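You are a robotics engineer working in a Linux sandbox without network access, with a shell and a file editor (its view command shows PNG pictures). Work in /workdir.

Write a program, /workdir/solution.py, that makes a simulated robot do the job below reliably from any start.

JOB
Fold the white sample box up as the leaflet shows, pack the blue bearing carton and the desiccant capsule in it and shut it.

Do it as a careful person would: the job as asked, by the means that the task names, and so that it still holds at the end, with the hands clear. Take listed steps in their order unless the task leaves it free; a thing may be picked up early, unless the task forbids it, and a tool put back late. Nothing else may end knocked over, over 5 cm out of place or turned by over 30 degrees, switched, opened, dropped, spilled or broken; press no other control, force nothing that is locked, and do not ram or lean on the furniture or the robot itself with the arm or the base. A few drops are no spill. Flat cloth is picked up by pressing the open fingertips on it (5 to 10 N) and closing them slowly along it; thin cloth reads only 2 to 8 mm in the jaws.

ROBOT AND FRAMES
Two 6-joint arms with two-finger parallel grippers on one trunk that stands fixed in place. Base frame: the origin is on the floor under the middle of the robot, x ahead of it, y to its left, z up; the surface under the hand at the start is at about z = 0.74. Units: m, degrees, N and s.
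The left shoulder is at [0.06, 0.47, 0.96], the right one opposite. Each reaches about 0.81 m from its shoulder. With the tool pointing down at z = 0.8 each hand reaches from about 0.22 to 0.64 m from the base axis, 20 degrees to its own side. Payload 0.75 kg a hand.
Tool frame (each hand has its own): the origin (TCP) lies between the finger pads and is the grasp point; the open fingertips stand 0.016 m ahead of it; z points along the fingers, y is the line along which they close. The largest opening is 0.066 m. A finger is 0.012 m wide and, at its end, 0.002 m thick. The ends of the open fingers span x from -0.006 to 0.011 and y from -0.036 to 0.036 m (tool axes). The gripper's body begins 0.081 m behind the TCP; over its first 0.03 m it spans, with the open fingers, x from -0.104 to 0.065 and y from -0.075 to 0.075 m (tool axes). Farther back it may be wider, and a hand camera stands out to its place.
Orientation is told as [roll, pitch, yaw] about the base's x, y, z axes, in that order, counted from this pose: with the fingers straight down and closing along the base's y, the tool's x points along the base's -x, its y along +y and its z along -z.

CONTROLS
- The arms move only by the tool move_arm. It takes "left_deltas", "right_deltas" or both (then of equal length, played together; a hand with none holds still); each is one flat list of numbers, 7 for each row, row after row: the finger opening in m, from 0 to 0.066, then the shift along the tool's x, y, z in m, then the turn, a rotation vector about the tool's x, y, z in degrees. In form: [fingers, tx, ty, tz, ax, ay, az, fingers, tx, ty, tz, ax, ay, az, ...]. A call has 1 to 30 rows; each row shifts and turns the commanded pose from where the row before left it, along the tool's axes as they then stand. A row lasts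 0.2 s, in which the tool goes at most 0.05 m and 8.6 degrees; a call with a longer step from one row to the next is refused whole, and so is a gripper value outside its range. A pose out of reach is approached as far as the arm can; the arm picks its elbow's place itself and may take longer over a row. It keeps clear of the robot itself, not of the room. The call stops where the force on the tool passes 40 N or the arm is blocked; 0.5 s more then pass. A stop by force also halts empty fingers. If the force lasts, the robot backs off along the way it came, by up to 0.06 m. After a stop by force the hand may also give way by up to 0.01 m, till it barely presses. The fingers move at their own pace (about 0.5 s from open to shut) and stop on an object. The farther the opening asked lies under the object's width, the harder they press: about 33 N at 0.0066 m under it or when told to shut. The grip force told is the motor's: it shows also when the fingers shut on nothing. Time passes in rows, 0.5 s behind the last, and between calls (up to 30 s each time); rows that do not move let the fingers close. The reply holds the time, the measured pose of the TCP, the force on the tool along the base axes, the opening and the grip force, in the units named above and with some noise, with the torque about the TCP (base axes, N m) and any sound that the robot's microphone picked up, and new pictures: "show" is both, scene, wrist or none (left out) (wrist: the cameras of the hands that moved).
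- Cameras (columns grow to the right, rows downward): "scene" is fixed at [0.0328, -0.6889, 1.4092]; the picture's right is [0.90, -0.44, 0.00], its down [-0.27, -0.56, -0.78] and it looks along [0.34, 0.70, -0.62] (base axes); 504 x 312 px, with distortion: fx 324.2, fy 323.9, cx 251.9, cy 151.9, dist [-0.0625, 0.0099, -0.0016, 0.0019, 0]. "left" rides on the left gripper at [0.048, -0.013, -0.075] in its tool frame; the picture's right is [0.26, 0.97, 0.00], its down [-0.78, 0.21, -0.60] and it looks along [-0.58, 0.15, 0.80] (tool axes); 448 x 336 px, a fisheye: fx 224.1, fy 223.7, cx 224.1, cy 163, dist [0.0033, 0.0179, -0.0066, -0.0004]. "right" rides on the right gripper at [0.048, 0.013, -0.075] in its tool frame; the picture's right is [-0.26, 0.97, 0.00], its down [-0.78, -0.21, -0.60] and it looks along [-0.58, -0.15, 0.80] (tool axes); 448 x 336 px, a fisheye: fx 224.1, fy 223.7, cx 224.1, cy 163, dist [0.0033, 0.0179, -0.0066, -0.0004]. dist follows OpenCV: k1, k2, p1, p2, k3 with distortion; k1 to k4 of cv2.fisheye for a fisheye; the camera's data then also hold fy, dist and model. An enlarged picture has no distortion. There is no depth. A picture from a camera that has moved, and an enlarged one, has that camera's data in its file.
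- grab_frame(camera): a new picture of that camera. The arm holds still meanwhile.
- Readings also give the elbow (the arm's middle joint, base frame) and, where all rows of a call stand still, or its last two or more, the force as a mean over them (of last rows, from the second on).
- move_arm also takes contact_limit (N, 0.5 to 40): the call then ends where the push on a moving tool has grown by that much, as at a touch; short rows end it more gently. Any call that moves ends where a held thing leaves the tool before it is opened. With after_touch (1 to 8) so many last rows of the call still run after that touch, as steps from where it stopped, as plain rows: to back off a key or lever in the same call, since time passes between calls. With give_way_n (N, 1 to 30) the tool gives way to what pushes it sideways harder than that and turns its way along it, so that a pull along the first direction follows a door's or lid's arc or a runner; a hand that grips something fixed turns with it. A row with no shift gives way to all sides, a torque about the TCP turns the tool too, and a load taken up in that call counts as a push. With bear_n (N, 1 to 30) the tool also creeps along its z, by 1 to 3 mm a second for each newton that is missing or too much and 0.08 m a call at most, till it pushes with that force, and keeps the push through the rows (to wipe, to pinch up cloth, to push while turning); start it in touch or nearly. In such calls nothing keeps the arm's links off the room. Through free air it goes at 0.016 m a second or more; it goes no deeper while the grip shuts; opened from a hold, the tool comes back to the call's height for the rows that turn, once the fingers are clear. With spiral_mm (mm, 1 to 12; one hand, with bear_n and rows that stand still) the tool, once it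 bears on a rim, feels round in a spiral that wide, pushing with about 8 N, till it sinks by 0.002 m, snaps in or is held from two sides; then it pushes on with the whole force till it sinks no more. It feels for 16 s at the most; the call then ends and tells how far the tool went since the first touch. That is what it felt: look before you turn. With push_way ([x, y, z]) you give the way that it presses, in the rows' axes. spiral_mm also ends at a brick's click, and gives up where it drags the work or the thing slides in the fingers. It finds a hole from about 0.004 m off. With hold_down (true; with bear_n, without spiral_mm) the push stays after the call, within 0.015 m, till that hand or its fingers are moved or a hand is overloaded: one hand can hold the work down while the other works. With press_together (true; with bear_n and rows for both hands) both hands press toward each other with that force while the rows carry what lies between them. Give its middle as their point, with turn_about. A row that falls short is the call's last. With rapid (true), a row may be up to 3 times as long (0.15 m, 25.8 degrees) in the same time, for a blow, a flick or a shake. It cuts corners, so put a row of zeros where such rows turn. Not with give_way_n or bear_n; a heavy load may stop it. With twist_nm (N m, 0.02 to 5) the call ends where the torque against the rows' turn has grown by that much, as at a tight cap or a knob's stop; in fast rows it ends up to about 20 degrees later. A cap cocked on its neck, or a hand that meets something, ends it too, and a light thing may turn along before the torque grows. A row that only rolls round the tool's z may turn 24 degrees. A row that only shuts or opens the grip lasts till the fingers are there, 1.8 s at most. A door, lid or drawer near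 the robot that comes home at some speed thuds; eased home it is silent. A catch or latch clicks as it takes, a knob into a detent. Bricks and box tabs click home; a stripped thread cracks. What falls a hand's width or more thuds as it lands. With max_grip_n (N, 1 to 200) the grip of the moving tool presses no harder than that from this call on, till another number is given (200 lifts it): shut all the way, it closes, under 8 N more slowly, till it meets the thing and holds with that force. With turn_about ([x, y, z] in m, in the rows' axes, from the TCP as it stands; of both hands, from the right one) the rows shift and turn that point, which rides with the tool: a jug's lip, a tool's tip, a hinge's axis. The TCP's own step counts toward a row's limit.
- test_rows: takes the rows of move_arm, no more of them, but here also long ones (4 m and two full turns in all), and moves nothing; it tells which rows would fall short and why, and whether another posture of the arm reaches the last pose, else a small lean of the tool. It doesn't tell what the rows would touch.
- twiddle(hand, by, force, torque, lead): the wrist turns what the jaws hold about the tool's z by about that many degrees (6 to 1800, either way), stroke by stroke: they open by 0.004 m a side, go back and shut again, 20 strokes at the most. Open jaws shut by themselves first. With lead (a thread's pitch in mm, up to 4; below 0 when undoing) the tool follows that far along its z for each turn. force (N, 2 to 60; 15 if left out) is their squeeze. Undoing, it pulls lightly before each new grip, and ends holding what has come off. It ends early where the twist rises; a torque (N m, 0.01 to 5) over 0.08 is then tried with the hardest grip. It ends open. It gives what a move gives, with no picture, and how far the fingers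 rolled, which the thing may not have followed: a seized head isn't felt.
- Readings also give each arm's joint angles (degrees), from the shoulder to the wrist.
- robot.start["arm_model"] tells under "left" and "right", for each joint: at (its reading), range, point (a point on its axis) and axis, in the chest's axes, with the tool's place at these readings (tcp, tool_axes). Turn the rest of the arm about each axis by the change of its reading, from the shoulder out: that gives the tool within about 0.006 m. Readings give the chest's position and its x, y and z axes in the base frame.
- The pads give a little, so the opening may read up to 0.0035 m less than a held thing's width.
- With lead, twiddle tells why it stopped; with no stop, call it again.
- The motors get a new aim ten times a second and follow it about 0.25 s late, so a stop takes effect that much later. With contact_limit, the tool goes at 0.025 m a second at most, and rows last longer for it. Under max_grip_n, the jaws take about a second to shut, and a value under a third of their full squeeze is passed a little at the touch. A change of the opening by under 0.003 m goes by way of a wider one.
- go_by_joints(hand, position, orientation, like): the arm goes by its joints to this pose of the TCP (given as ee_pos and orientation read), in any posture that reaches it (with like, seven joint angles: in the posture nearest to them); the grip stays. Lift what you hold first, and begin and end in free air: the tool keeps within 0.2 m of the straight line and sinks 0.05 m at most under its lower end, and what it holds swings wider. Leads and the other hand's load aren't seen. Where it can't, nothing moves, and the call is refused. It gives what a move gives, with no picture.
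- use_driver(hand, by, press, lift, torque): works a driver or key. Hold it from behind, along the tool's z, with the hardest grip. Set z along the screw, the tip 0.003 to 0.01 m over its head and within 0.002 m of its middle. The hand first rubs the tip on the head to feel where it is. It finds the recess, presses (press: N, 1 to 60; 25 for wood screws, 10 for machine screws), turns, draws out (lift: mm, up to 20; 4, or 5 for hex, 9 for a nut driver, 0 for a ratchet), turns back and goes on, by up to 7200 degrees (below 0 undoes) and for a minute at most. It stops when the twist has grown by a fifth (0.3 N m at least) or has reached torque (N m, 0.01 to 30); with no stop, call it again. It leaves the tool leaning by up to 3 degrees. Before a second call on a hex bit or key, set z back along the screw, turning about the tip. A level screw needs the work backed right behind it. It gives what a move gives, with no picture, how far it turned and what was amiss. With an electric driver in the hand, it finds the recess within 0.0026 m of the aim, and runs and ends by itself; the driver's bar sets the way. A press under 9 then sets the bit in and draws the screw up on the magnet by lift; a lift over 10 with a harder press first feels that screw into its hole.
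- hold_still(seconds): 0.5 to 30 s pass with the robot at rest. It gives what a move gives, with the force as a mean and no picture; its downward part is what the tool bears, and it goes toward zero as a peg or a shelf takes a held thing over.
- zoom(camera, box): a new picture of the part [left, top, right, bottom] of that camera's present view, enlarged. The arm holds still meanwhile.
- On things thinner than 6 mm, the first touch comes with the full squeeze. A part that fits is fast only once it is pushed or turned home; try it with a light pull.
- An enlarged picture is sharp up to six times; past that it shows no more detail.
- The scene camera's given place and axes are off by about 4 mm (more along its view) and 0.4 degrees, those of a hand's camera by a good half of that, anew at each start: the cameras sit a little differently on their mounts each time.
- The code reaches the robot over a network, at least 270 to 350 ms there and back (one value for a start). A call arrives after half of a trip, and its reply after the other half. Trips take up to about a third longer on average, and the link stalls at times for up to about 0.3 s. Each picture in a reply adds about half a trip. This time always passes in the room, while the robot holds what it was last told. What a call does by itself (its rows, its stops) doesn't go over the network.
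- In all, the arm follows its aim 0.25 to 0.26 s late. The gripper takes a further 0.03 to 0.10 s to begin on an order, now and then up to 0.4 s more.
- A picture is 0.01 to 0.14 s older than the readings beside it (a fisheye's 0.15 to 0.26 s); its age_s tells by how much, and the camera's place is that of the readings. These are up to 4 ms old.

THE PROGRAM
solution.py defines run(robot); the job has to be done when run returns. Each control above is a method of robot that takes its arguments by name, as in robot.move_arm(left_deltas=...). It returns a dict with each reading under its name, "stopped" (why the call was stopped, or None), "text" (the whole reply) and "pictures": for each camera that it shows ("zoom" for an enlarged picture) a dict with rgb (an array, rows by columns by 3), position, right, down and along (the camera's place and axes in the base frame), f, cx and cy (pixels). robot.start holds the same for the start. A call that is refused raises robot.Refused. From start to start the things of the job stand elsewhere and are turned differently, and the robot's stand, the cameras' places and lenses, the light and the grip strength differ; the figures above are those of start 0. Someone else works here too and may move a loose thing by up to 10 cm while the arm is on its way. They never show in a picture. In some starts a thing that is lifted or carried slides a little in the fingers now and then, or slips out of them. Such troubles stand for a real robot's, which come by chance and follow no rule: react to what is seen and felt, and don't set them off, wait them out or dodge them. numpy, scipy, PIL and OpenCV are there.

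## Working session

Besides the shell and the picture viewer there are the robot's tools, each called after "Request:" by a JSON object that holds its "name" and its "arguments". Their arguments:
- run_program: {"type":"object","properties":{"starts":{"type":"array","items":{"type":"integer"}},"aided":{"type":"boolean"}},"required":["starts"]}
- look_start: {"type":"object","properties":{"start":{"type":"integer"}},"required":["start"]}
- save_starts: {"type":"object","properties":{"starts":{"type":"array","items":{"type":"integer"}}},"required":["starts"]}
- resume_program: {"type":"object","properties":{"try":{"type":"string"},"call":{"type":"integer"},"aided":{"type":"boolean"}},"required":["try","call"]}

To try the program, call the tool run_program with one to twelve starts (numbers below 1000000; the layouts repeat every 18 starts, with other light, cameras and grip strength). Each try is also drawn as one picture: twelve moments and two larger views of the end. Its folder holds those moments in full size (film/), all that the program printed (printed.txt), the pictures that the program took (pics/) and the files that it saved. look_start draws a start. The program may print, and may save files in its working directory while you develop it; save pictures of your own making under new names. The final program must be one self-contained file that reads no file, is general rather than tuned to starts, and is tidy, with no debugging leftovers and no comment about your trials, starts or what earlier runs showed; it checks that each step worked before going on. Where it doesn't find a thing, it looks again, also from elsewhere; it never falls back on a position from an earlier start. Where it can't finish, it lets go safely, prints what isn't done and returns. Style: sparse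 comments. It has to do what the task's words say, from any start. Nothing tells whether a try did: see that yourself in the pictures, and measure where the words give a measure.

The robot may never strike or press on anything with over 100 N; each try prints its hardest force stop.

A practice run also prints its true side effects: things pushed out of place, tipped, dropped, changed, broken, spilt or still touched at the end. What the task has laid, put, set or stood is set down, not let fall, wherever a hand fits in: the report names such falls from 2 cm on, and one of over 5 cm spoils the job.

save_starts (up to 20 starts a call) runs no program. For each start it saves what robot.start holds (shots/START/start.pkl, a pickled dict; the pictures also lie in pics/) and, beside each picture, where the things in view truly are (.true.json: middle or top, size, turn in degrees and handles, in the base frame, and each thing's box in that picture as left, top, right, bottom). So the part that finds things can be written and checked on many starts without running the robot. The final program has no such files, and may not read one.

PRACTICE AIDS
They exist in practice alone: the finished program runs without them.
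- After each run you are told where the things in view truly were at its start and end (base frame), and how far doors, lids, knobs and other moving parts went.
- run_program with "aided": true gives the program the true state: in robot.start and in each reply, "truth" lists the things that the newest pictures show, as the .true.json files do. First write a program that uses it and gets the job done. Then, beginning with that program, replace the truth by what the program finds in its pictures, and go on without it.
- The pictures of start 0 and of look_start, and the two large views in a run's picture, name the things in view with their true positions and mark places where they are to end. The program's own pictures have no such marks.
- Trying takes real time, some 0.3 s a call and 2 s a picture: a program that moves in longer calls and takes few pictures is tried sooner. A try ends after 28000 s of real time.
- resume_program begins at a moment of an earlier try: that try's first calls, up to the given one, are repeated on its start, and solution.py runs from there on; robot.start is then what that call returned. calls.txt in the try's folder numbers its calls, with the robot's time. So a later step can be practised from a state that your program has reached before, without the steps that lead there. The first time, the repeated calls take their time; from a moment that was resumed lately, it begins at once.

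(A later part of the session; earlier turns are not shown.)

Request:
{"name": "run_program", "arguments": {"starts": [1009,1010,1011,1012,1014,1018,1020,1021,1019,1025]}}

```text
start 1009: the program ran to its end; ended at 1067 s after 397 calls; force stops 0; side effects: none; picture: runs/111_start1009/film.png
truly, at the start (base frame, m): white sample box middle [0.351, -0.089, 0.741], turned -172.0 degrees; blue bearing carton middle [0.442, 0.104, 0.75], turned -62.0 degrees; white sample box inside top [0.352, -0.091, 0.743], turned -172.0 degrees; desiccant capsule middle [0.291, 0.199, 0.75], turned -21.0 degrees; white sample box right side middle [0.251, -0.102, 0.741], turned to -0.0 degrees (shut 90.0, open 0.0); white sample box front wall middle [0.337, 0.017, 0.741], turned to -0.0 degrees (shut 90.0, open 0.0); white sample box back wall middle [0.366, -0.194, 0.741], turned to -0.0 degrees (shut 90.0, open 0.0); white sample box left side middle [0.452, -0.075, 0.741], turned to -0.0 degrees (shut 90.0, open 0.0); white sample box wall top middle [0.334, 0.044, 0.741], turned to -0.0 degrees (shut 90.0, open 0.0); white sample box right front ear middle [0.237, 0.004, 0.741], turned to -0.0 degrees (shut 90.0, open 0.0); white sample box right back ear middle [0.265, -0.207, 0.741], turned to 0.0 degrees (shut 90.0, open 0.0); white sample box left front ear middle [0.437, 0.031, 0.741], turned to -0.0 degrees (shut 90.0, open 0.0); white sample box inner wall middle [0.33, 0.071, 0.741], turned to 0.0 degrees (shut 90.0, open 0.0); white sample box left back ear middle [0.466, -0.18, 0.741], turned to 0.0 degrees (shut 90.0, open 0.0); white sample box lid middle [0.379, -0.294, 0.741], turned to 0.0 degrees (shut 90.0, open 0.0); white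 sample box right lid wing middle [0.289, -0.31, 0.741], turned to 0.0 degrees (shut 90.0, open 0.0)
truly, at the end (base frame, m): white sample box middle [0.352, -0.079, 0.741], turned -178.0 degrees; white sample box inside top [0.352, -0.08, 0.743], turned -178.0 degrees; white sample box back wall middle [0.355, -0.161, 0.766], turned to 87.4 degrees (shut 90.0, open 0.0); white sample box lid middle [0.352, -0.086, 0.79], turned to 92.8 degrees (shut 90.0, open 0.0); white sample box right lid wing middle [0.281, -0.085, 0.771], turned to 91.9 degrees (shut 90.0, open 0.0); white sample box right side middle [0.275, -0.081, 0.766], turned to 89.3 degrees (shut 90.0, open 0.0); white sample box left side middle [0.429, -0.076, 0.766], turned to 89.3 degrees (shut 90.0, open 0.0); white sample box wall top middle [0.349, 0.0, 0.791], turned to 88.4 degrees (shut 90.0, open 0.0); white sample box lid flap middle [0.35, -0.008, 0.77], turned to 86.9 degrees (shut 90.0, open 0.0); white sample box front wall middle [0.349, 0.003, 0.766], turned to 89.4 degrees (shut 90.0, open 0.0); white sample box right front ear middle [0.302, -0.002, 0.766], turned to 89.6 degrees (shut 90.0, open 0.0); white sample box inner wall middle [0.349, -0.004, 0.766], turned to 90.8 degrees (shut 90.0, open 0.0); leaflet middle [0.669, -0.115, 0.873], turned -78.0 degrees
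truly, parts that move: white sample box right side turns from 90 (shut) to 0 (open) degrees: -0 at the start, -0 to 154.9 on the way, 89.3 at the end; white sample box front wall turns from 90 (shut) to 0 (open) degrees: -0 at the start, -0.2 to 90.5 on the way, 89.4 at the end; white sample box back wall turns from 90 (shut) to 0 (open) degrees: -0 at the start, -0.1 to 90.5 on the way, 87.4 at the end; white sample box left side turns from 90 (shut) to 0 (open) degrees: -0 at the start, -0 to 149.9 on the way, 89.3 at the end; white sample box wall top turns from 90 (shut) to 0 (open) degrees: -0 at the start, -0.5 to 97.6 on the way, 88.4 at the end; white sample box right front ear turns from 90 (shut) to 0 (open) degrees: -0 at the start, -54.8 to 170.2 on the way, 89.6 at the end; white sample box right back ear turns from 90 (shut) to 0 (open) degrees: 0 at the start, -54.8 to 171 on the way, 89.4 at the end; white sample box left front ear turns from 90 (shut) to 0 (open) degrees: -0 at the start, -38.1 to 163.2 on the way, 89.6 at the end
The box is folded, packed and shut.

start 1010: the program ran to its end; ended at 1098 s after 431 calls; force stops 0; side effects: none; picture: runs/111_start1010/film.png
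truly, at the start (base frame, m): white sample box middle [0.443, -0.219, 0.741], turned -149.0 degrees; blue bearing carton middle [0.44, 0.159, 0.75], turned 68.0 degrees; white sample box inside top [0.443, -0.221, 0.743], turned -149.0 degrees; desiccant capsule middle [0.557, 0.073, 0.75], turned -76.0 degrees; white sample box right side middle [0.356, -0.272, 0.741], turned to -0.0 degrees (shut 90.0, open 0.0); white sample box right front ear middle [0.3, -0.18, 0.741], turned to -0.0 degrees (shut 90.0, open 0.0); white sample box front wall middle [0.387, -0.129, 0.741], turned to -0.0 degrees (shut 90.0, open 0.0); white sample box wall top middle [0.372, -0.105, 0.741], turned to -0.0 degrees (shut 90.0, open 0.0); white sample box right back ear middle [0.412, -0.362, 0.741], turned to 0.0 degrees (shut 90.0, open 0.0); white sample box inner wall middle [0.358, -0.081, 0.741], turned to 0.0 degrees (shut 90.0, open 0.0); white sample box back wall middle [0.498, -0.31, 0.741], turned to -0.0 degrees (shut 90.0, open 0.0); white sample box left side middle [0.529, -0.166, 0.741], turned to -0.0 degrees (shut 90.0, open 0.0); white sample box left front ear middle [0.473, -0.075, 0.741], turned to -0.0 degrees (shut 90.0, open 0.0); white sample box left back ear middle [0.584, -0.257, 0.741], turned to 0.0 degrees (shut 90.0, open 0.0); white sample box right lid wing middle [0.475, -0.446, 0.741], turned to 0.0 degrees (shut 90.0, open 0.0); white sample box lid middle [0.551, -0.396, 0.741], turned to 0.0 degrees (shut 90.0, open 0.0)
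truly, at the end (base frame, m): white sample box middle [0.354, -0.081, 0.741], turned -179.0 degrees; white sample box inside top [0.354, -0.083, 0.743], turned -179.0 degrees; white sample box right back ear middle [0.306, -0.16, 0.766], turned to 89.4 degrees (shut 90.0, open 0.0); white sample box back wall middle [0.355, -0.164, 0.766], turned to 87.4 degrees (shut 90.0, open 0.0); white sample box lid middle [0.354, -0.088, 0.79], turned to 92.7 degrees (shut 90.0, open 0.0); white sample box right lid wing middle [0.283, -0.086, 0.771], turned to 91.4 degrees (shut 90.0, open 0.0); white sample box right side middle [0.278, -0.082, 0.766], turned to 89.3 degrees (shut 90.0, open 0.0); white sample box left side middle [0.431, -0.08, 0.766], turned to 89.3 degrees (shut 90.0, open 0.0); white sample box wall top middle [0.353, -0.003, 0.79], turned to 90.6 degrees (shut 90.0, open 0.0); white sample box lid flap middle [0.353, -0.011, 0.77], turned to 87.0 degrees (shut 90.0, open 0.0); white sample box right front ear middle [0.306, -0.003, 0.766], turned to 89.6 degrees (shut 90.0, open 0.0); white sample box front wall middle [0.353, 0.001, 0.766], turned to 89.4 degrees (shut 90.0, open 0.0); white sample box inner wall middle [0.353, -0.006, 0.766], turned to 88.6 degrees (shut 90.0, open 0.0)
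truly, parts that move: white sample box right side turns from 90 (shut) to 0 (open) degrees: -0 at the start, -0.1 to 160.7 on the way, 89.3 at the end; white sample box right front ear turns from 90 (shut) to 0 (open) degrees: -0 at the start, -76.7 to 168.8 on the way, 89.6 at the end; white sample box front wall turns from 90 (shut) to 0 (open) degrees: -0 at the start, -0.2 to 90.6 on the way, 89.4 at the end; white sample box wall top turns from 90 (shut) to 0 (open) degrees: -0 at the start, -0.5 to 106.1 on the way, 90.6 at the end; white sample box right back ear turns from 90 (shut) to 0 (open) degrees: 0 at the start, -76.7 to 171.4 on the way, 89.4 at the end; white sample box inner wall turns from 90 (shut) to 0 (open) degrees: 0 at the start, 0 to 108.8 on the way, 88.6 at the end; white sample box back wall turns from 90 (shut) to 0 (open) degrees: -0 at the start, -0 to 90.5 on the way, 87.4 at the end; white sample box left side turns from 90 (shut) to 0 (open) degrees: -0 at the start, -0 to 148.6 on the way, 89.3 at the end
trying to fold the near front ear: the left hand fell short
The box is folded, packed and shut.

start 1011: the program ran to its end; ended at 984 s after 364 calls; force stops 0; side effects: none; picture: runs/111_start1011/film.png
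truly, at the start (base frame, m): white sample box middle [0.365, -0.04, 0.741], turned -171.0 degrees; blue bearing carton middle [0.42, 0.308, 0.75], turned -102.0 degrees; white sample box inside top [0.365, -0.042, 0.743], turned -171.0 degrees; desiccant capsule middle [0.245, 0.352, 0.75], turned 86.0 degrees; white sample box right front ear middle [0.247, 0.05, 0.741], turned to -0.0 degrees (shut 90.0, open 0.0); white sample box right side middle [0.265, -0.056, 0.741], turned to -0.0 degrees (shut 90.0, open 0.0); white sample box inner wall middle [0.338, 0.12, 0.741], turned to 0.0 degrees (shut 90.0, open 0.0); white sample box front wall middle [0.347, 0.065, 0.741], turned to -0.0 degrees (shut 90.0, open 0.0); white sample box wall top middle [0.343, 0.092, 0.741], turned to -0.0 degrees (shut 90.0, open 0.0); white sample box left front ear middle [0.447, 0.083, 0.741], turned to -0.0 degrees (shut 90.0, open 0.0); white sample box right back ear middle [0.282, -0.161, 0.741], turned to 0.0 degrees (shut 90.0, open 0.0); white sample box back wall middle [0.382, -0.145, 0.741], turned to -0.0 degrees (shut 90.0, open 0.0); white sample box left side middle [0.464, -0.023, 0.741], turned to -0.0 degrees (shut 90.0, open 0.0); white sample box left back ear middle [0.482, -0.128, 0.741], turned to 0.0 degrees (shut 90.0, open 0.0); white sample box right lid wing middle [0.309, -0.262, 0.741], turned to 0.0 degrees (shut 90.0, open 0.0); white sample box lid middle [0.399, -0.244, 0.741], turned to 0.0 degrees (shut 90.0, open 0.0)
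truly, at the end (base frame, m): white sample box middle [0.353, -0.076, 0.741], turned -178.0 degrees; white sample box inside top [0.354, -0.077, 0.743], turned -178.0 degrees; white sample box back wall middle [0.357, -0.158, 0.766], turned to 87.4 degrees (shut 90.0, open 0.0); white sample box lid middle [0.354, -0.083, 0.79], turned to 92.9 degrees (shut 90.0, open 0.0); white sample box right lid wing middle [0.283, -0.082, 0.771], turned to 92.7 degrees (shut 90.0, open 0.0); white sample box right side middle [0.277, -0.078, 0.766], turned to 89.4 degrees (shut 90.0, open 0.0); white sample box left side middle [0.43, -0.073, 0.766], turned to 89.4 degrees (shut 90.0, open 0.0); white sample box wall top middle [0.351, 0.003, 0.79], turned to 91.0 degrees (shut 90.0, open 0.0); white sample box front wall middle [0.351, 0.006, 0.766], turned to 89.4 degrees (shut 90.0, open 0.0); white sample box right front ear middle [0.303, 0.001, 0.766], turned to 89.6 degrees (shut 90.0, open 0.0); white sample box lid flap middle [0.351, -0.005, 0.77], turned to 86.7 degrees (shut 90.0, open 0.0); white sample box inner wall middle [0.351, -0.001, 0.766], turned to 88.2 degrees (shut 90.0, open 0.0)
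truly, parts that move: white sample box right front ear turns from 90 (shut) to 0 (open) degrees: -0 at the start, -75.2 to 172 on the way, 89.6 at the end; white sample box right side turns from 90 (shut) to 0 (open) degrees: -0 at the start, -0 to 160.3 on the way, 89.4 at the end; white sample box inner wall turns from 90 (shut) to 0 (open) degrees: 0 at the start, 0 to 109.3 on the way, 88.2 at the end; white sample box front wall turns from 90 (shut) to 0 (open) degrees: -0 at the start, -0.1 to 90.6 on the way, 89.4 at the end; white sample box wall top turns from 90 (shut) to 0 (open) degrees: -0 at the start, -0.5 to 104.2 on the way, 91 at the end; white sample box left front ear turns from 90 (shut) to 0 (open) degrees: -0 at the start, -39.5 to 162.1 on the way, 89.6 at the end; white sample box right back ear turns from 90 (shut) to 0 (open) degrees: 0 at the start, -75.1 to 170.6 on the way, 89.4 at the end; white sample box back wall turns from 90 (shut) to 0 (open) degrees: -0 at the start, -0 to 90.5 on the way, 87.4 at the end
The box is folded, packed and shut.

start 1012: the program ran to its end; ended at 1083 s after 414 calls; force stops 0; side effects: none; picture: runs/111_start1012/film.png
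truly, at the start (base frame, m): white sample box middle [0.359, -0.254, 0.741], turned 152.0 degrees; blue bearing carton middle [0.365, 0.045, 0.75], turned -134.0 degrees; white sample box inside top [0.358, -0.256, 0.743], turned 152.0 degrees; desiccant capsule middle [0.511, 0.023, 0.75], turned -44.0 degrees; white sample box left back ear middle [0.398, -0.395, 0.741], turned to 0.0 degrees (shut 90.0, open 0.0); white sample box left lid wing middle [0.34, -0.483, 0.741], turned to 0.0 degrees (shut 90.0, open 0.0); white sample box back wall middle [0.309, -0.348, 0.741], turned to -0.0 degrees (shut 90.0, open 0.0); white sample box left side middle [0.448, -0.302, 0.741], turned to -0.0 degrees (shut 90.0, open 0.0); white sample box lid middle [0.261, -0.437, 0.741], turned to 0.0 degrees (shut 90.0, open 0.0); white sample box right front ear middle [0.32, -0.112, 0.741], turned to -0.0 degrees (shut 90.0, open 0.0); white sample box inner wall middle [0.435, -0.112, 0.741], turned to 0.0 degrees (shut 90.0, open 0.0); white sample box right back ear middle [0.22, -0.3, 0.741], turned to 0.0 degrees (shut 90.0, open 0.0); white sample box lid flap middle [0.216, -0.522, 0.741], turned to 0.0 degrees (shut 90.0, open 0.0); white sample box right lid wing middle [0.18, -0.397, 0.741], turned to 0.0 degrees (shut 90.0, open 0.0); white sample box wall top middle [0.422, -0.136, 0.741], turned to -0.0 degrees (shut 90.0, open 0.0); white sample box left front ear middle [0.499, -0.207, 0.741], turned to -0.0 degrees (shut 90.0, open 0.0)
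truly, at the end (base frame, m): white sample box middle [0.355, -0.073, 0.741], turned -179.0 degrees; white sample box inside top [0.355, -0.074, 0.743], turned -179.0 degrees; white sample box back wall middle [0.356, -0.155, 0.766], turned to 87.4 degrees (shut 90.0, open 0.0); white sample box lid middle [0.356, -0.08, 0.79], turned to 93.1 degrees (shut 90.0, open 0.0); white sample box right lid wing middle [0.283, -0.078, 0.771], turned to 87.8 degrees (shut 90.0, open 0.0); white sample box right side middle [0.279, -0.074, 0.766], turned to 89.4 degrees (shut 90.0, open 0.0); white sample box left side middle [0.432, -0.072, 0.766], turned to 89.4 degrees (shut 90.0, open 0.0); white sample box wall top middle [0.355, 0.006, 0.79], turned to 90.8 degrees (shut 90.0, open 0.0); white sample box right front ear middle [0.307, 0.005, 0.766], turned to 89.6 degrees (shut 90.0, open 0.0); white sample box lid flap middle [0.355, -0.003, 0.769], turned to 86.6 degrees (shut 90.0, open 0.0); white sample box front wall middle [0.355, 0.009, 0.766], turned to 89.4 degrees (shut 90.0, open 0.0); white sample box inner wall middle [0.355, 0.002, 0.766], turned to 88.4 degrees (shut 90.0, open 0.0); leaflet middle [0.736, -0.228, 0.873], turned -90.0 degrees
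truly, parts that move: white sample box left back ear turns from 90 (shut) to 0 (open) degrees: 0 at the start, -35.8 to 172 on the way, 89.4 at the end; white sample box left lid wing turns from 90 (shut) to 0 (open) degrees: 0 at the start, 0 to 158.5 on the way, 87.8 at the end; white sample box back wall turns from 90 (shut) to 0 (open) degrees: -0 at the start, -0 to 90.5 on the way, 87.4 at the end; white sample box left side turns from 90 (shut) to 0 (open) degrees: -0 at the start, -0 to 149.4 on the way, 89.4 at the end; white sample box lid turns from 90 (shut) to 0 (open) degrees: 0 at the start, -0.4 to 93.1 on the way, 93.1 at the end; white sample box right front ear turns from 90 (shut) to 0 (open) degrees: -0 at the start, -78 to 167.9 on the way, 89.6 at the end; white sample box inner wall turns from 90 (shut) to 0 (open) degrees: 0 at the start, -0.4 to 109.5 on the way, 88.4 at the end; white sample box right back ear turns from 90 (shut) to 0 (open) degrees: 0 at the start, -78 to 170.6 on the way, 89.4 at the end
The box is folded, packed and shut.

start 1014: the program ran to its end; ended at 1075 s after 427 calls; force stops 0; side effects: none; picture: runs/111_start1014/film.png
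truly, at the start (base frame, m): white sample box middle [0.322, -0.153, 0.741], turned 156.0 degrees; blue bearing carton middle [0.342, 0.157, 0.75], turned -97.0 degrees; white sample box inside top [0.321, -0.154, 0.743], turned 156.0 degrees; desiccant capsule middle [0.44, 0.158, 0.75], turned -120.0 degrees; white sample box front wall middle [0.364, -0.055, 0.741], turned to -0.0 degrees (shut 90.0, open 0.0); white sample box right side middle [0.229, -0.112, 0.741], turned to -0.0 degrees (shut 90.0, open 0.0); white sample box left side middle [0.414, -0.193, 0.741], turned to -0.0 degrees (shut 90.0, open 0.0); white sample box wall top middle [0.375, -0.03, 0.741], turned to -0.0 degrees (shut 90.0, open 0.0); white sample box back wall middle [0.279, -0.25, 0.741], turned to -0.0 degrees (shut 90.0, open 0.0); white sample box right front ear middle [0.272, -0.014, 0.741], turned to -0.0 degrees (shut 90.0, open 0.0); white sample box left front ear middle [0.457, -0.095, 0.741], turned to -0.0 degrees (shut 90.0, open 0.0); white sample box inner wall middle [0.386, -0.005, 0.741], turned to 0.0 degrees (shut 90.0, open 0.0); white sample box right back ear middle [0.187, -0.21, 0.741], turned to 0.0 degrees (shut 90.0, open 0.0); white sample box left back ear middle [0.372, -0.29, 0.741], turned to 0.0 degrees (shut 90.0, open 0.0); leaflet middle [0.622, -0.083, 0.873], turned -83.0 degrees; white sample box lid middle [0.239, -0.343, 0.741], turned to 0.0 degrees (shut 90.0, open 0.0)
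truly, at the end (base frame, m): white sample box middle [0.352, -0.079, 0.741], turned -177.0 degrees; white sample box inside top [0.353, -0.08, 0.743], turned -177.0 degrees; white sample box right back ear middle [0.307, -0.16, 0.766], turned to 89.4 degrees (shut 90.0, open 0.0); white sample box back wall middle [0.357, -0.161, 0.766], turned to 87.4 degrees (shut 90.0, open 0.0); white sample box lid middle [0.353, -0.086, 0.79], turned to 92.7 degrees (shut 90.0, open 0.0); white sample box right lid wing middle [0.281, -0.086, 0.771], turned to 91.7 degrees (shut 90.0, open 0.0); white sample box right side middle [0.276, -0.083, 0.766], turned to 89.3 degrees (shut 90.0, open 0.0); white sample box left side middle [0.429, -0.075, 0.766], turned to 89.2 degrees (shut 90.0, open 0.0); white sample box wall top middle [0.348, 0.0, 0.791], turned to 89.3 degrees (shut 90.0, open 0.0); white sample box lid flap middle [0.349, -0.008, 0.77], turned to 86.9 degrees (shut 90.0, open 0.0); white sample box right front ear middle [0.301, -0.003, 0.766], turned to 89.6 degrees (shut 90.0, open 0.0); white sample box inner wall middle [0.349, -0.004, 0.766], turned to 89.9 degrees (shut 90.0, open 0.0); white sample box front wall middle [0.348, 0.003, 0.766], turned to 89.4 degrees (shut 90.0, open 0.0); leaflet middle [0.622, -0.083, 0.873], turned -83.0 degrees
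truly, parts that move: white sample box front wall turns from 90 (shut) to 0 (open) degrees: -0 at the start, -0.1 to 90.6 on the way, 89.4 at the end; white sample box right side turns from 90 (shut) to 0 (open) degrees: -0 at the start, -0.1 to 161 on the way, 89.3 at the end; white sample box left side turns from 90 (shut) to 0 (open) degrees: -0 at the start, -0 to 149.6 on the way, 89.2 at the end; white sample box wall top turns from 90 (shut) to 0 (open) degrees: -0 at the start, -0.4 to 104.4 on the way, 89.3 at the end; white sample box back wall turns from 90 (shut) to 0 (open) degrees: -0 at the start, -0 to 90.5 on the way, 87.4 at the end; white sample box right front ear turns from 90 (shut) to 0 (open) degrees: -0 at the start, -77.8 to 170.1 on the way, 89.6 at the end; white sample box left front ear turns from 90 (shut) to 0 (open) degrees: -0 at the start, -36.8 to 157.9 on the way, 89.6 at the end; white sample box inner wall turns from 90 (shut) to 0 (open) degrees: 0 at the start, 0 to 109.6 on the way, 89.9 at the end
The box is folded, packed and shut.

start 1018: the program ran to its end; ended at 1125 s after 423 calls; force stops 0; side effects: none; picture: runs/111_start1018/film.png
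truly, at the start (base frame, m): white sample box middle [0.42, -0.073, 0.741], turned -180.0 degrees; blue bearing carton middle [0.415, 0.257, 0.75], turned 99.0 degrees; white sample box inside top [0.42, -0.075, 0.743], turned -180.0 degrees; desiccant capsule middle [0.535, 0.115, 0.75], turned -140.0 degrees; white sample box right side middle [0.318, -0.074, 0.741], turned to -0.0 degrees (shut 90.0, open 0.0); white sample box right back ear middle [0.319, -0.18, 0.741], turned to 0.0 degrees (shut 90.0, open 0.0); white sample box back wall middle [0.42, -0.18, 0.741], turned to -0.0 degrees (shut 90.0, open 0.0); white sample box right front ear middle [0.318, 0.033, 0.741], turned to -0.0 degrees (shut 90.0, open 0.0); white sample box front wall middle [0.419, 0.033, 0.741], turned to -0.0 degrees (shut 90.0, open 0.0); white sample box wall top middle [0.419, 0.061, 0.741], turned to -0.0 degrees (shut 90.0, open 0.0); white sample box right lid wing middle [0.33, -0.284, 0.741], turned to 0.0 degrees (shut 90.0, open 0.0); white sample box left side middle [0.521, -0.073, 0.741], turned to -0.0 degrees (shut 90.0, open 0.0); white sample box lid middle [0.421, -0.281, 0.741], turned to 0.0 degrees (shut 90.0, open 0.0); white sample box left back ear middle [0.521, -0.179, 0.741], turned to 0.0 degrees (shut 90.0, open 0.0); white sample box inner wall middle [0.419, 0.088, 0.741], turned to 0.0 degrees (shut 90.0, open 0.0); white sample box left front ear middle [0.52, 0.035, 0.741], turned to -0.0 degrees (shut 90.0, open 0.0)
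truly, at the end (base frame, m): white sample box middle [0.356, -0.077, 0.741], turned -177.0 degrees; white sample box inside top [0.356, -0.078, 0.743], turned -177.0 degrees; white sample box right back ear middle [0.31, -0.157, 0.766], turned to 89.4 degrees (shut 90.0, open 0.0); white sample box back wall middle [0.36, -0.159, 0.766], turned to 87.4 degrees (shut 90.0, open 0.0); white sample box lid middle [0.356, -0.084, 0.79], turned to 92.7 degrees (shut 90.0, open 0.0); white sample box right lid wing middle [0.283, -0.084, 0.771], turned to 87.8 degrees (shut 90.0, open 0.0); white sample box right side middle [0.279, -0.08, 0.766], turned to 89.3 degrees (shut 90.0, open 0.0); white sample box left side middle [0.433, -0.073, 0.766], turned to 89.3 degrees (shut 90.0, open 0.0); white sample box wall top middle [0.352, 0.002, 0.791], turned to 88.4 degrees (shut 90.0, open 0.0); white sample box lid flap middle [0.353, -0.006, 0.77], turned to 86.9 degrees (shut 90.0, open 0.0); white sample box front wall middle [0.352, 0.005, 0.766], turned to 89.4 degrees (shut 90.0, open 0.0); white sample box inner wall middle [0.352, -0.002, 0.766], turned to 90.7 degrees (shut 90.0, open 0.0)
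truly, parts that move: white sample box right side turns from 90 (shut) to 0 (open) degrees: -0 at the start, -0 to 159.1 on the way, 89.3 at the end; white sample box right back ear turns from 90 (shut) to 0 (open) degrees: 0 at the start, -68.8 to 170.9 on the way, 89.4 at the end; white sample box back wall turns from 90 (shut) to 0 (open) degrees: -0 at the start, -0.3 to 90.5 on the way, 87.4 at the end; white sample box right front ear turns from 90 (shut) to 0 (open) degrees: -0 at the start, -68.8 to 168.3 on the way, 89.6 at the end; white sample box front wall turns from 90 (shut) to 0 (open) degrees: -0 at the start, -0.2 to 90.6 on the way, 89.4 at the end; white sample box wall top turns from 90 (shut) to 0 (open) degrees: -0 at the start, -0.5 to 105.5 on the way, 88.4 at the end; white sample box right lid wing turns from 90 (shut) to 0 (open) degrees: 0 at the start, 0 to 165.4 on the way, 87.8 at the end; white sample box left side turns from 90 (shut) to 0 (open) degrees: -0 at the start, -0 to 149 on the way, 89.3 at the end
trying to fold the near wing: the right hand fell short
The box is folded, packed and shut.

start 1020: the program ran to its end; ended at 1072 s after 422 calls; force stops 0; side effects: none; picture: runs/111_start1020/film.png
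truly, at the start (base frame, m): white sample box middle [0.367, -0.054, 0.741], turned 149.0 degrees; blue bearing carton middle [0.301, 0.276, 0.75], turned -140.0 degrees; white sample box inside top [0.366, -0.055, 0.743], turned 149.0 degrees; desiccant capsule middle [0.316, 0.385, 0.75], turned 101.0 degrees; white sample box right side middle [0.28, -0.002, 0.741], turned to -0.0 degrees (shut 90.0, open 0.0); white sample box right back ear middle [0.226, -0.092, 0.741], turned to 0.0 degrees (shut 90.0, open 0.0); white sample box right front ear middle [0.335, 0.09, 0.741], turned to -0.0 degrees (shut 90.0, open 0.0); white sample box back wall middle [0.312, -0.145, 0.741], turned to -0.0 degrees (shut 90.0, open 0.0); white sample box front wall middle [0.421, 0.037, 0.741], turned to -0.0 degrees (shut 90.0, open 0.0); white sample box wall top middle [0.436, 0.061, 0.741], turned to -0.0 degrees (shut 90.0, open 0.0); white sample box left side middle [0.453, -0.106, 0.741], turned to -0.0 degrees (shut 90.0, open 0.0); white sample box inner wall middle [0.45, 0.085, 0.741], turned to 0.0 degrees (shut 90.0, open 0.0); white sample box right lid wing middle [0.18, -0.187, 0.741], turned to 0.0 degrees (shut 90.0, open 0.0); white sample box left back ear middle [0.399, -0.196, 0.741], turned to 0.0 degrees (shut 90.0, open 0.0); white sample box lid middle [0.26, -0.231, 0.741], turned to 0.0 degrees (shut 90.0, open 0.0); white sample box left front ear middle [0.509, -0.014, 0.741], turned to -0.0 degrees (shut 90.0, open 0.0)
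truly, at the end (base frame, m): white sample box middle [0.369, -0.077, 0.741], turned -170.0 degrees; white sample box inside top [0.37, -0.079, 0.743], turned -170.0 degrees; white sample box right back ear middle [0.334, -0.163, 0.766], turned to 89.4 degrees (shut 90.0, open 0.0); white sample box back wall middle [0.383, -0.159, 0.766], turned to 87.4 degrees (shut 90.0, open 0.0); white sample box right lid wing middle [0.299, -0.093, 0.771], turned to 91.6 degrees (shut 90.0, open 0.0); white sample box lid middle [0.37, -0.084, 0.79], turned to 92.6 degrees (shut 90.0, open 0.0); white sample box right side middle [0.294, -0.09, 0.766], turned to 89.2 degrees (shut 90.0, open 0.0); white sample box left side middle [0.445, -0.065, 0.766], turned to 89.2 degrees (shut 90.0, open 0.0); white sample box wall top middle [0.356, 0.0, 0.791], turned to 88.5 degrees (shut 90.0, open 0.0); white sample box lid flap middle [0.358, -0.008, 0.77], turned to 87.0 degrees (shut 90.0, open 0.0); white sample box front wall middle [0.356, 0.003, 0.766], turned to 89.4 degrees (shut 90.0, open 0.0); white sample box inner wall middle [0.357, -0.004, 0.766], turned to 90.7 degrees (shut 90.0, open 0.0); leaflet middle [0.672, -0.133, 0.873], turned -106.0 degrees
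truly, parts that move: white sample box right side turns from 90 (shut) to 0 (open) degrees: -0 at the start, -0 to 160.5 on the way, 89.2 at the end; white sample box right back ear turns from 90 (shut) to 0 (open) degrees: 0 at the start, -75.7 to 169.8 on the way, 89.4 at the end; white sample box right front ear turns from 90 (shut) to 0 (open) degrees: -0 at the start, -75.7 to 170.7 on the way, 89.6 at the end; white sample box back wall turns from 90 (shut) to 0 (open) degrees: -0 at the start, -0 to 90.5 on the way, 87.4 at the end; white sample box front wall turns from 90 (shut) to 0 (open) degrees: -0 at the start, -0.1 to 90.8 on the way, 89.4 at the end; white sample box wall top turns from 90 (shut) to 0 (open) degrees: -0 at the start, -0.5 to 104.8 on the way, 88.5 at the end; white sample box left side turns from 90 (shut) to 0 (open) degrees: -0 at the start, -0 to 148.1 on the way, 89.2 at the end; white sample box inner wall turns from 90 (shut) to 0 (open) degrees: 0 at the start, -0.5 to 106.4 on the way, 90.7 at the end
The box is folded, packed and shut.

start 1021: the program ran to its end; ended at 1078 s after 424 calls; force stops 0; side effects: none; picture: runs/111_start1021/film.png
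truly, at the start (base frame, m): white sample box middle [0.436, -0.171, 0.741], turned 146.0 degrees; blue bearing carton middle [0.316, 0.087, 0.75], turned -97.0 degrees; white sample box inside top [0.435, -0.173, 0.743], turned 146.0 degrees; desiccant capsule middle [0.398, 0.146, 0.75], turned -26.0 degrees; white sample box back wall middle [0.376, -0.259, 0.741], turned to -0.0 degrees (shut 90.0, open 0.0); white sample box right back ear middle [0.293, -0.203, 0.741], turned to 0.0 degrees (shut 90.0, open 0.0); white sample box right front ear middle [0.412, -0.026, 0.741], turned to -0.0 degrees (shut 90.0, open 0.0); white sample box right side middle [0.352, -0.115, 0.741], turned to -0.0 degrees (shut 90.0, open 0.0); white sample box lid middle [0.32, -0.343, 0.741], turned to 0.0 degrees (shut 90.0, open 0.0); white sample box right lid wing middle [0.243, -0.295, 0.741], turned to 0.0 degrees (shut 90.0, open 0.0); white sample box left back ear middle [0.461, -0.315, 0.741], turned to 0.0 degrees (shut 90.0, open 0.0); white sample box left side middle [0.52, -0.228, 0.741], turned to -0.0 degrees (shut 90.0, open 0.0); white sample box left lid wing middle [0.394, -0.397, 0.741], turned to 0.0 degrees (shut 90.0, open 0.0); white sample box front wall middle [0.495, -0.083, 0.741], turned to -0.0 degrees (shut 90.0, open 0.0); white sample box inner wall middle [0.526, -0.037, 0.741], turned to 0.0 degrees (shut 90.0, open 0.0); white sample box wall top middle [0.511, -0.06, 0.741], turned to -0.0 degrees (shut 90.0, open 0.0)
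truly, at the end (base frame, m): white sample box middle [0.352, -0.072, 0.741], turned -179.0 degrees; white sample box inside top [0.352, -0.074, 0.743], turned -179.0 degrees; white sample box right back ear middle [0.304, -0.152, 0.766], turned to 89.4 degrees (shut 90.0, open 0.0); white sample box back wall middle [0.353, -0.155, 0.766], turned to 87.4 degrees (shut 90.0, open 0.0); white sample box lid middle [0.352, -0.08, 0.79], turned to 92.8 degrees (shut 90.0, open 0.0); white sample box right lid wing middle [0.28, -0.078, 0.771], turned to 91.1 degrees (shut 90.0, open 0.0); white sample box right side middle [0.275, -0.074, 0.766], turned to 89.3 degrees (shut 90.0, open 0.0); white sample box left side middle [0.428, -0.071, 0.766], turned to 89.3 degrees (shut 90.0, open 0.0); white sample box wall top middle [0.35, 0.006, 0.791], turned to 88.6 degrees (shut 90.0, open 0.0); white sample box lid flap middle [0.35, -0.002, 0.77], turned to 86.8 degrees (shut 90.0, open 0.0); white sample box right front ear middle [0.303, 0.005, 0.766], turned to 89.6 degrees (shut 90.0, open 0.0); white sample box front wall middle [0.35, 0.009, 0.766], turned to 89.4 degrees (shut 90.0, open 0.0); white sample box inner wall middle [0.35, 0.002, 0.766], turned to 90.5 degrees (shut 90.0, open 0.0); leaflet middle [0.727, -0.18, 0.873], turned -103.0 degrees
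truly, parts that move: white sample box back wall turns from 90 (shut) to 0 (open) degrees: -0 at the start, -0.1 to 90.5 on the way, 87.4 at the end; white sample box right back ear turns from 90 (shut) to 0 (open) degrees: 0 at the start, -75.2 to 170.8 on the way, 89.4 at the end; white sample box right front ear turns from 90 (shut) to 0 (open) degrees: -0 at the start, -75.2 to 170.2 on the way, 89.6 at the end; white sample box right side turns from 90 (shut) to 0 (open) degrees: -0 at the start, -0.1 to 160.4 on the way, 89.3 at the end; white sample box lid turns from 90 (shut) to 0 (open) degrees: 0 at the start, -0.4 to 92.8 on the way, 92.8 at the end; white sample box right lid wing turns from 90 (shut) to 0 (open) degrees: 0 at the start, -0.1 to 172 on the way, 91.1 at the end; white sample box left back ear turns from 90 (shut) to 0 (open) degrees: 0 at the start, -34.2 to 170.4 on the way, 89.4 at the end; white sample box left side turns from 90 (shut) to 0 (open) degrees: -0 at the start, -0 to 148.9 on the way, 89.3 at the end
The box is folded, packed and shut.

start 1019: the program ran to its end; ended at 1090 s after 427 calls; force stops 0; side effects: none; picture: runs/111_start1019/film.png
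truly, at the start (base frame, m): white sample box middle [0.308, -0.089, 0.741], turned 149.0 degrees; blue bearing carton middle [0.284, 0.296, 0.75], turned -74.0 degrees; white sample box inside top [0.307, -0.091, 0.743], turned 149.0 degrees; desiccant capsule middle [0.35, 0.212, 0.75], turned 27.0 degrees; white sample box right side middle [0.221, -0.037, 0.741], turned to -0.0 degrees (shut 90.0, open 0.0); white sample box back wall middle [0.254, -0.18, 0.741], turned to -0.0 degrees (shut 90.0, open 0.0); white sample box front wall middle [0.363, 0.002, 0.741], turned to -0.0 degrees (shut 90.0, open 0.0); white sample box left side middle [0.395, -0.141, 0.741], turned to -0.0 degrees (shut 90.0, open 0.0); white sample box right back ear middle [0.167, -0.128, 0.741], turned to 0.0 degrees (shut 90.0, open 0.0); white sample box right front ear middle [0.277, 0.055, 0.741], turned to -0.0 degrees (shut 90.0, open 0.0); white sample box wall top middle [0.377, 0.026, 0.741], turned to -0.0 degrees (shut 90.0, open 0.0); white sample box left back ear middle [0.341, -0.232, 0.741], turned to 0.0 degrees (shut 90.0, open 0.0); white sample box inner wall middle [0.391, 0.049, 0.741], turned to 0.0 degrees (shut 90.0, open 0.0); white sample box left front ear middle [0.45, -0.049, 0.741], turned to -0.0 degrees (shut 90.0, open 0.0); white sample box lid middle [0.202, -0.267, 0.741], turned to 0.0 degrees (shut 90.0, open 0.0); white sample box right lid wing middle [0.122, -0.223, 0.741], turned to 0.0 degrees (shut 90.0, open 0.0)
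truly, at the end (base frame, m): white sample box middle [0.359, -0.072, 0.741], turned -177.0 degrees; white sample box inside top [0.359, -0.074, 0.743], turned -177.0 degrees; white sample box back wall middle [0.363, -0.155, 0.766], turned to 87.4 degrees (shut 90.0, open 0.0); white sample box lid middle [0.359, -0.079, 0.79], turned to 92.7 degrees (shut 90.0, open 0.0); white sample box right lid wing middle [0.287, -0.08, 0.771], turned to 91.0 degrees (shut 90.0, open 0.0); white sample box right side middle [0.282, -0.076, 0.766], turned to 89.3 degrees (shut 90.0, open 0.0); white sample box left side middle [0.436, -0.069, 0.766], turned to 89.2 degrees (shut 90.0, open 0.0); white sample box wall top middle [0.355, 0.006, 0.791], turned to 88.9 degrees (shut 90.0, open 0.0); white sample box lid flap middle [0.356, -0.002, 0.77], turned to 86.9 degrees (shut 90.0, open 0.0); white sample box right front ear middle [0.308, 0.004, 0.766], turned to 89.6 degrees (shut 90.0, open 0.0); white sample box inner wall middle [0.355, 0.002, 0.766], turned to 90.2 degrees (shut 90.0, open 0.0); white sample box front wall middle [0.355, 0.009, 0.766], turned to 89.4 degrees (shut 90.0, open 0.0); leaflet middle [0.593, -0.086, 0.873], turned -90.0 degrees
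truly, parts that move: white sample box right side turns from 90 (shut) to 0 (open) degrees: -0 at the start, -0.1 to 160.4 on the way, 89.3 at the end; white sample box back wall turns from 90 (shut) to 0 (open) degrees: -0 at the start, -0 to 90.5 on the way, 87.4 at the end; white sample box front wall turns from 90 (shut) to 0 (open) degrees: -0 at the start, -0.2 to 90.8 on the way, 89.4 at the end; white sample box left side turns from 90 (shut) to 0 (open) degrees: -0 at the start, -0 to 149.2 on the way, 89.2 at the end; white sample box right back ear turns from 90 (shut) to 0 (open) degrees: 0 at the start, -74.9 to 171 on the way, 89.4 at the end; white sample box right front ear turns from 90 (shut) to 0 (open) degrees: -0 at the start, -74.9 to 171.4 on the way, 89.6 at the end; white sample box wall top turns from 90 (shut) to 0 (open) degrees: -0 at the start, -0.4 to 97.6 on the way, 88.9 at the end; white sample box left back ear turns from 90 (shut) to 0 (open) degrees: 0 at the start, -35.4 to 165.7 on the way, 89.4 at the end
The box is folded, packed and shut.

start 1025: the program ran to its end; ended at 1052 s after 400 calls; force stops 0; side effects: none; picture: runs/111_start1025/film.png
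truly, at the start (base frame, m): white sample box middle [0.396, 0.01, 0.741], turned -165.0 degrees; blue bearing carton middle [0.44, 0.274, 0.75], turned 77.0 degrees; white sample box inside top [0.397, 0.008, 0.743], turned -165.0 degrees; desiccant capsule middle [0.388, 0.353, 0.75], turned 138.0 degrees; white sample box right side middle [0.299, -0.017, 0.741], turned to -0.0 degrees (shut 90.0, open 0.0); white sample box right front ear middle [0.27, 0.087, 0.741], turned to -0.0 degrees (shut 90.0, open 0.0); white sample box right back ear middle [0.327, -0.119, 0.741], turned to 0.0 degrees (shut 90.0, open 0.0); white sample box front wall middle [0.368, 0.112, 0.741], turned to -0.0 degrees (shut 90.0, open 0.0); white sample box wall top middle [0.361, 0.139, 0.741], turned to -0.0 degrees (shut 90.0, open 0.0); white sample box back wall middle [0.424, -0.093, 0.741], turned to -0.0 degrees (shut 90.0, open 0.0); white sample box inner wall middle [0.354, 0.166, 0.741], turned to 0.0 degrees (shut 90.0, open 0.0); white sample box left side middle [0.494, 0.036, 0.741], turned to -0.0 degrees (shut 90.0, open 0.0); white sample box left front ear middle [0.465, 0.14, 0.741], turned to -0.0 degrees (shut 90.0, open 0.0); white sample box right lid wing middle [0.364, -0.217, 0.741], turned to 0.0 degrees (shut 90.0, open 0.0); white sample box left back ear middle [0.521, -0.066, 0.741], turned to 0.0 degrees (shut 90.0, open 0.0); white sample box lid middle [0.451, -0.19, 0.741], turned to 0.0 degrees (shut 90.0, open 0.0)
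truly, at the end (base frame, m): white sample box middle [0.347, -0.076, 0.741], turned 177.0 degrees; white sample box inside top [0.347, -0.078, 0.743], turned 177.0 degrees; white sample box back wall middle [0.343, -0.159, 0.766], turned to 87.4 degrees (shut 90.0, open 0.0); white sample box lid middle [0.347, -0.083, 0.79], turned to 92.6 degrees (shut 90.0, open 0.0); white sample box right lid wing middle [0.276, -0.076, 0.771], turned to 91.3 degrees (shut 90.0, open 0.0); white sample box right side middle [0.271, -0.072, 0.766], turned to 89.2 degrees (shut 90.0, open 0.0); white sample box left side middle [0.424, -0.081, 0.766], turned to 89.2 degrees (shut 90.0, open 0.0); white sample box wall top middle [0.352, 0.002, 0.791], turned to 89.6 degrees (shut 90.0, open 0.0); white sample box lid flap middle [0.351, -0.006, 0.77], turned to 86.3 degrees (shut 90.0, open 0.0); white sample box right front ear middle [0.304, 0.005, 0.766], turned to 89.6 degrees (shut 90.0, open 0.0); white sample box inner wall middle [0.351, -0.001, 0.766], turned to 90.3 degrees (shut 90.0, open 0.0); white sample box front wall middle [0.352, 0.005, 0.766], turned to 89.4 degrees (shut 90.0, open 0.0)
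truly, parts that move: white sample box right side turns from 90 (shut) to 0 (open) degrees: -0 at the start, -0 to 160.8 on the way, 89.2 at the end; white sample box right front ear turns from 90 (shut) to 0 (open) degrees: -0 at the start, -76.8 to 172 on the way, 89.6 at the end; white sample box right back ear turns from 90 (shut) to 0 (open) degrees: 0 at the start, -76.8 to 171.1 on the way, 89.4 at the end; white sample box front wall turns from 90 (shut) to 0 (open) degrees: -0 at the start, -0.1 to 90.6 on the way, 89.4 at the end; white sample box wall top turns from 90 (shut) to 0 (open) degrees: -0 at the start, -0.4 to 97.6 on the way, 89.6 at the end; white sample box back wall turns from 90 (shut) to 0 (open) degrees: -0 at the start, -0.1 to 90.5 on the way, 87.4 at the end; white sample box inner wall turns from 90 (shut) to 0 (open) degrees: 0 at the start, 0 to 109.4 on the way, 90.3 at the end; white sample box left side turns from 90 (shut) to 0 (open) degrees: -0 at the start, -0.1 to 148.9 on the way, 89.2 at the end
The box is folded, packed and shut.
```

```bash
cd /workdir; cp solution.py my/solution_111.py; ls runs/111_start1010; ls runs/111_start1010/pics | tail -24; ls runs/111_start1010/film; tail -32 runs/111_start1010/calls.txt | cut -c1-150
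```

```text
calls.txt
film
film.png
pics
printed.txt
solution.py
447_zoom.json
447_zoom.png
448_left.json
448_left.png
449_right.json
449_right.png
451_left.json
451_left.png
453_left.json
453_left.png
461_zoom.json
461_zoom.png
462_left.json
462_left.png
463_right.json
463_right.png
465_left.json
465_left.png
481_zoom.json
481_zoom.png
482_left.json
482_left.png
483_right.json
483_right.png
00_0s.png
01_38s.png
02_76s.png
03_129s.png
04_186s.png
05_248s.png
06_354s.png
07_494s.png
08_648s.png
09_803s.png
10_943s.png
11_1098s.png
400 1007.3 s grab_frame
401 1010.0 s move_arm
402 1011.6 s move_arm
403 1018.4 s move_arm
404 1020.7 s move_arm
405 1022.7 s move_arm
406 1025.3 s move_arm
407 1030.0 s move_arm
408 1030.5 s zoom
409 1031.0 s grab_frame
410 1031.5 s grab_frame
411 1035.7 s move_arm
412 1036.0 s grab_frame
413 1039.7 s move_arm
414 1041.7 s move_arm
415 1045.4 s move_arm
416 1052.3 s move_arm
417 1054.9 s move_arm
418 1058.3 s move_arm
419 1064.8 s move_arm
420 1068.3 s move_arm
421 1071.3 s move_arm
422 1076.0 s move_arm
423 1078.8 s move_arm
424 1081.9 s move_arm
425 1084.5 s move_arm
426 1088.0 s move_arm
427 1088.3 s zoom
428 1088.8 s grab_frame
429 1089.2 s grab_frame
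430 1095.4 s move_arm
431 1097.9 s move_arm
```

View /workdir/runs/111_start1020/film.png

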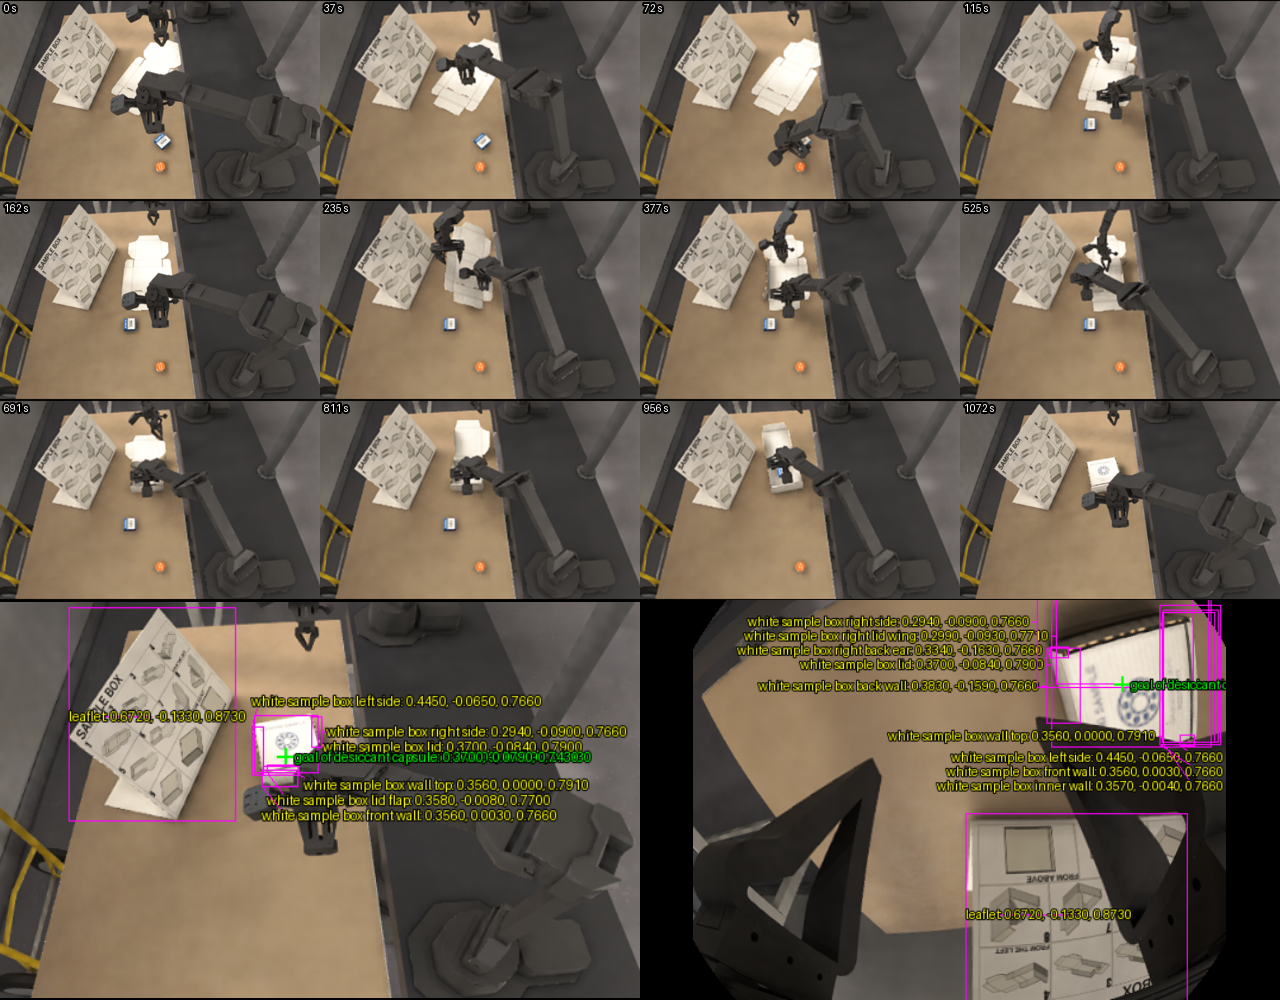

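```bash
cd /workdir; cat > my/endcheck.py <<'E'
# python3 my/endcheck.py RUNNO : for each try the open packed box (left camera, scene zoom) and the shut box (zoom, left, right)
import sys,glob,cv2,numpy as np
rows=[]
for d in sorted(glob.glob(f'runs/{sys.argv[1]}_start*')):
    P=sorted(glob.glob(d+'/pics/*.png')); Z=[i for i,p in enumerate(P) if p.endswith('zoom.png')]
    a,b=Z[-2],Z[-1]
    pick=[P[a],P[a+1]]+P[b:b+3]; ims=[]
    for p in pick:
        im=cv2.imread(p); s=min(300/im.shape[1],225/im.shape[0]); im=cv2.resize(im,None,fx=s,fy=s,interpolation=cv2.INTER_AREA)
        c=np.zeros((225,300,3),np.uint8); c[:im.shape[0],:im.shape[1]]=im; ims.append(c)
    r=np.hstack(ims); cv2.putText(r,d.split('start')[1],(4,20),0,.7,(0,0,255),2); rows.append(r)
for k in range(0,len(rows),6): cv2.imwrite(f'my/end_{sys.argv[1]}_{k//6}.png',np.vstack(rows[k:k+6]))
E
python3 my/endcheck.py 111
```

```text
(no output)
```

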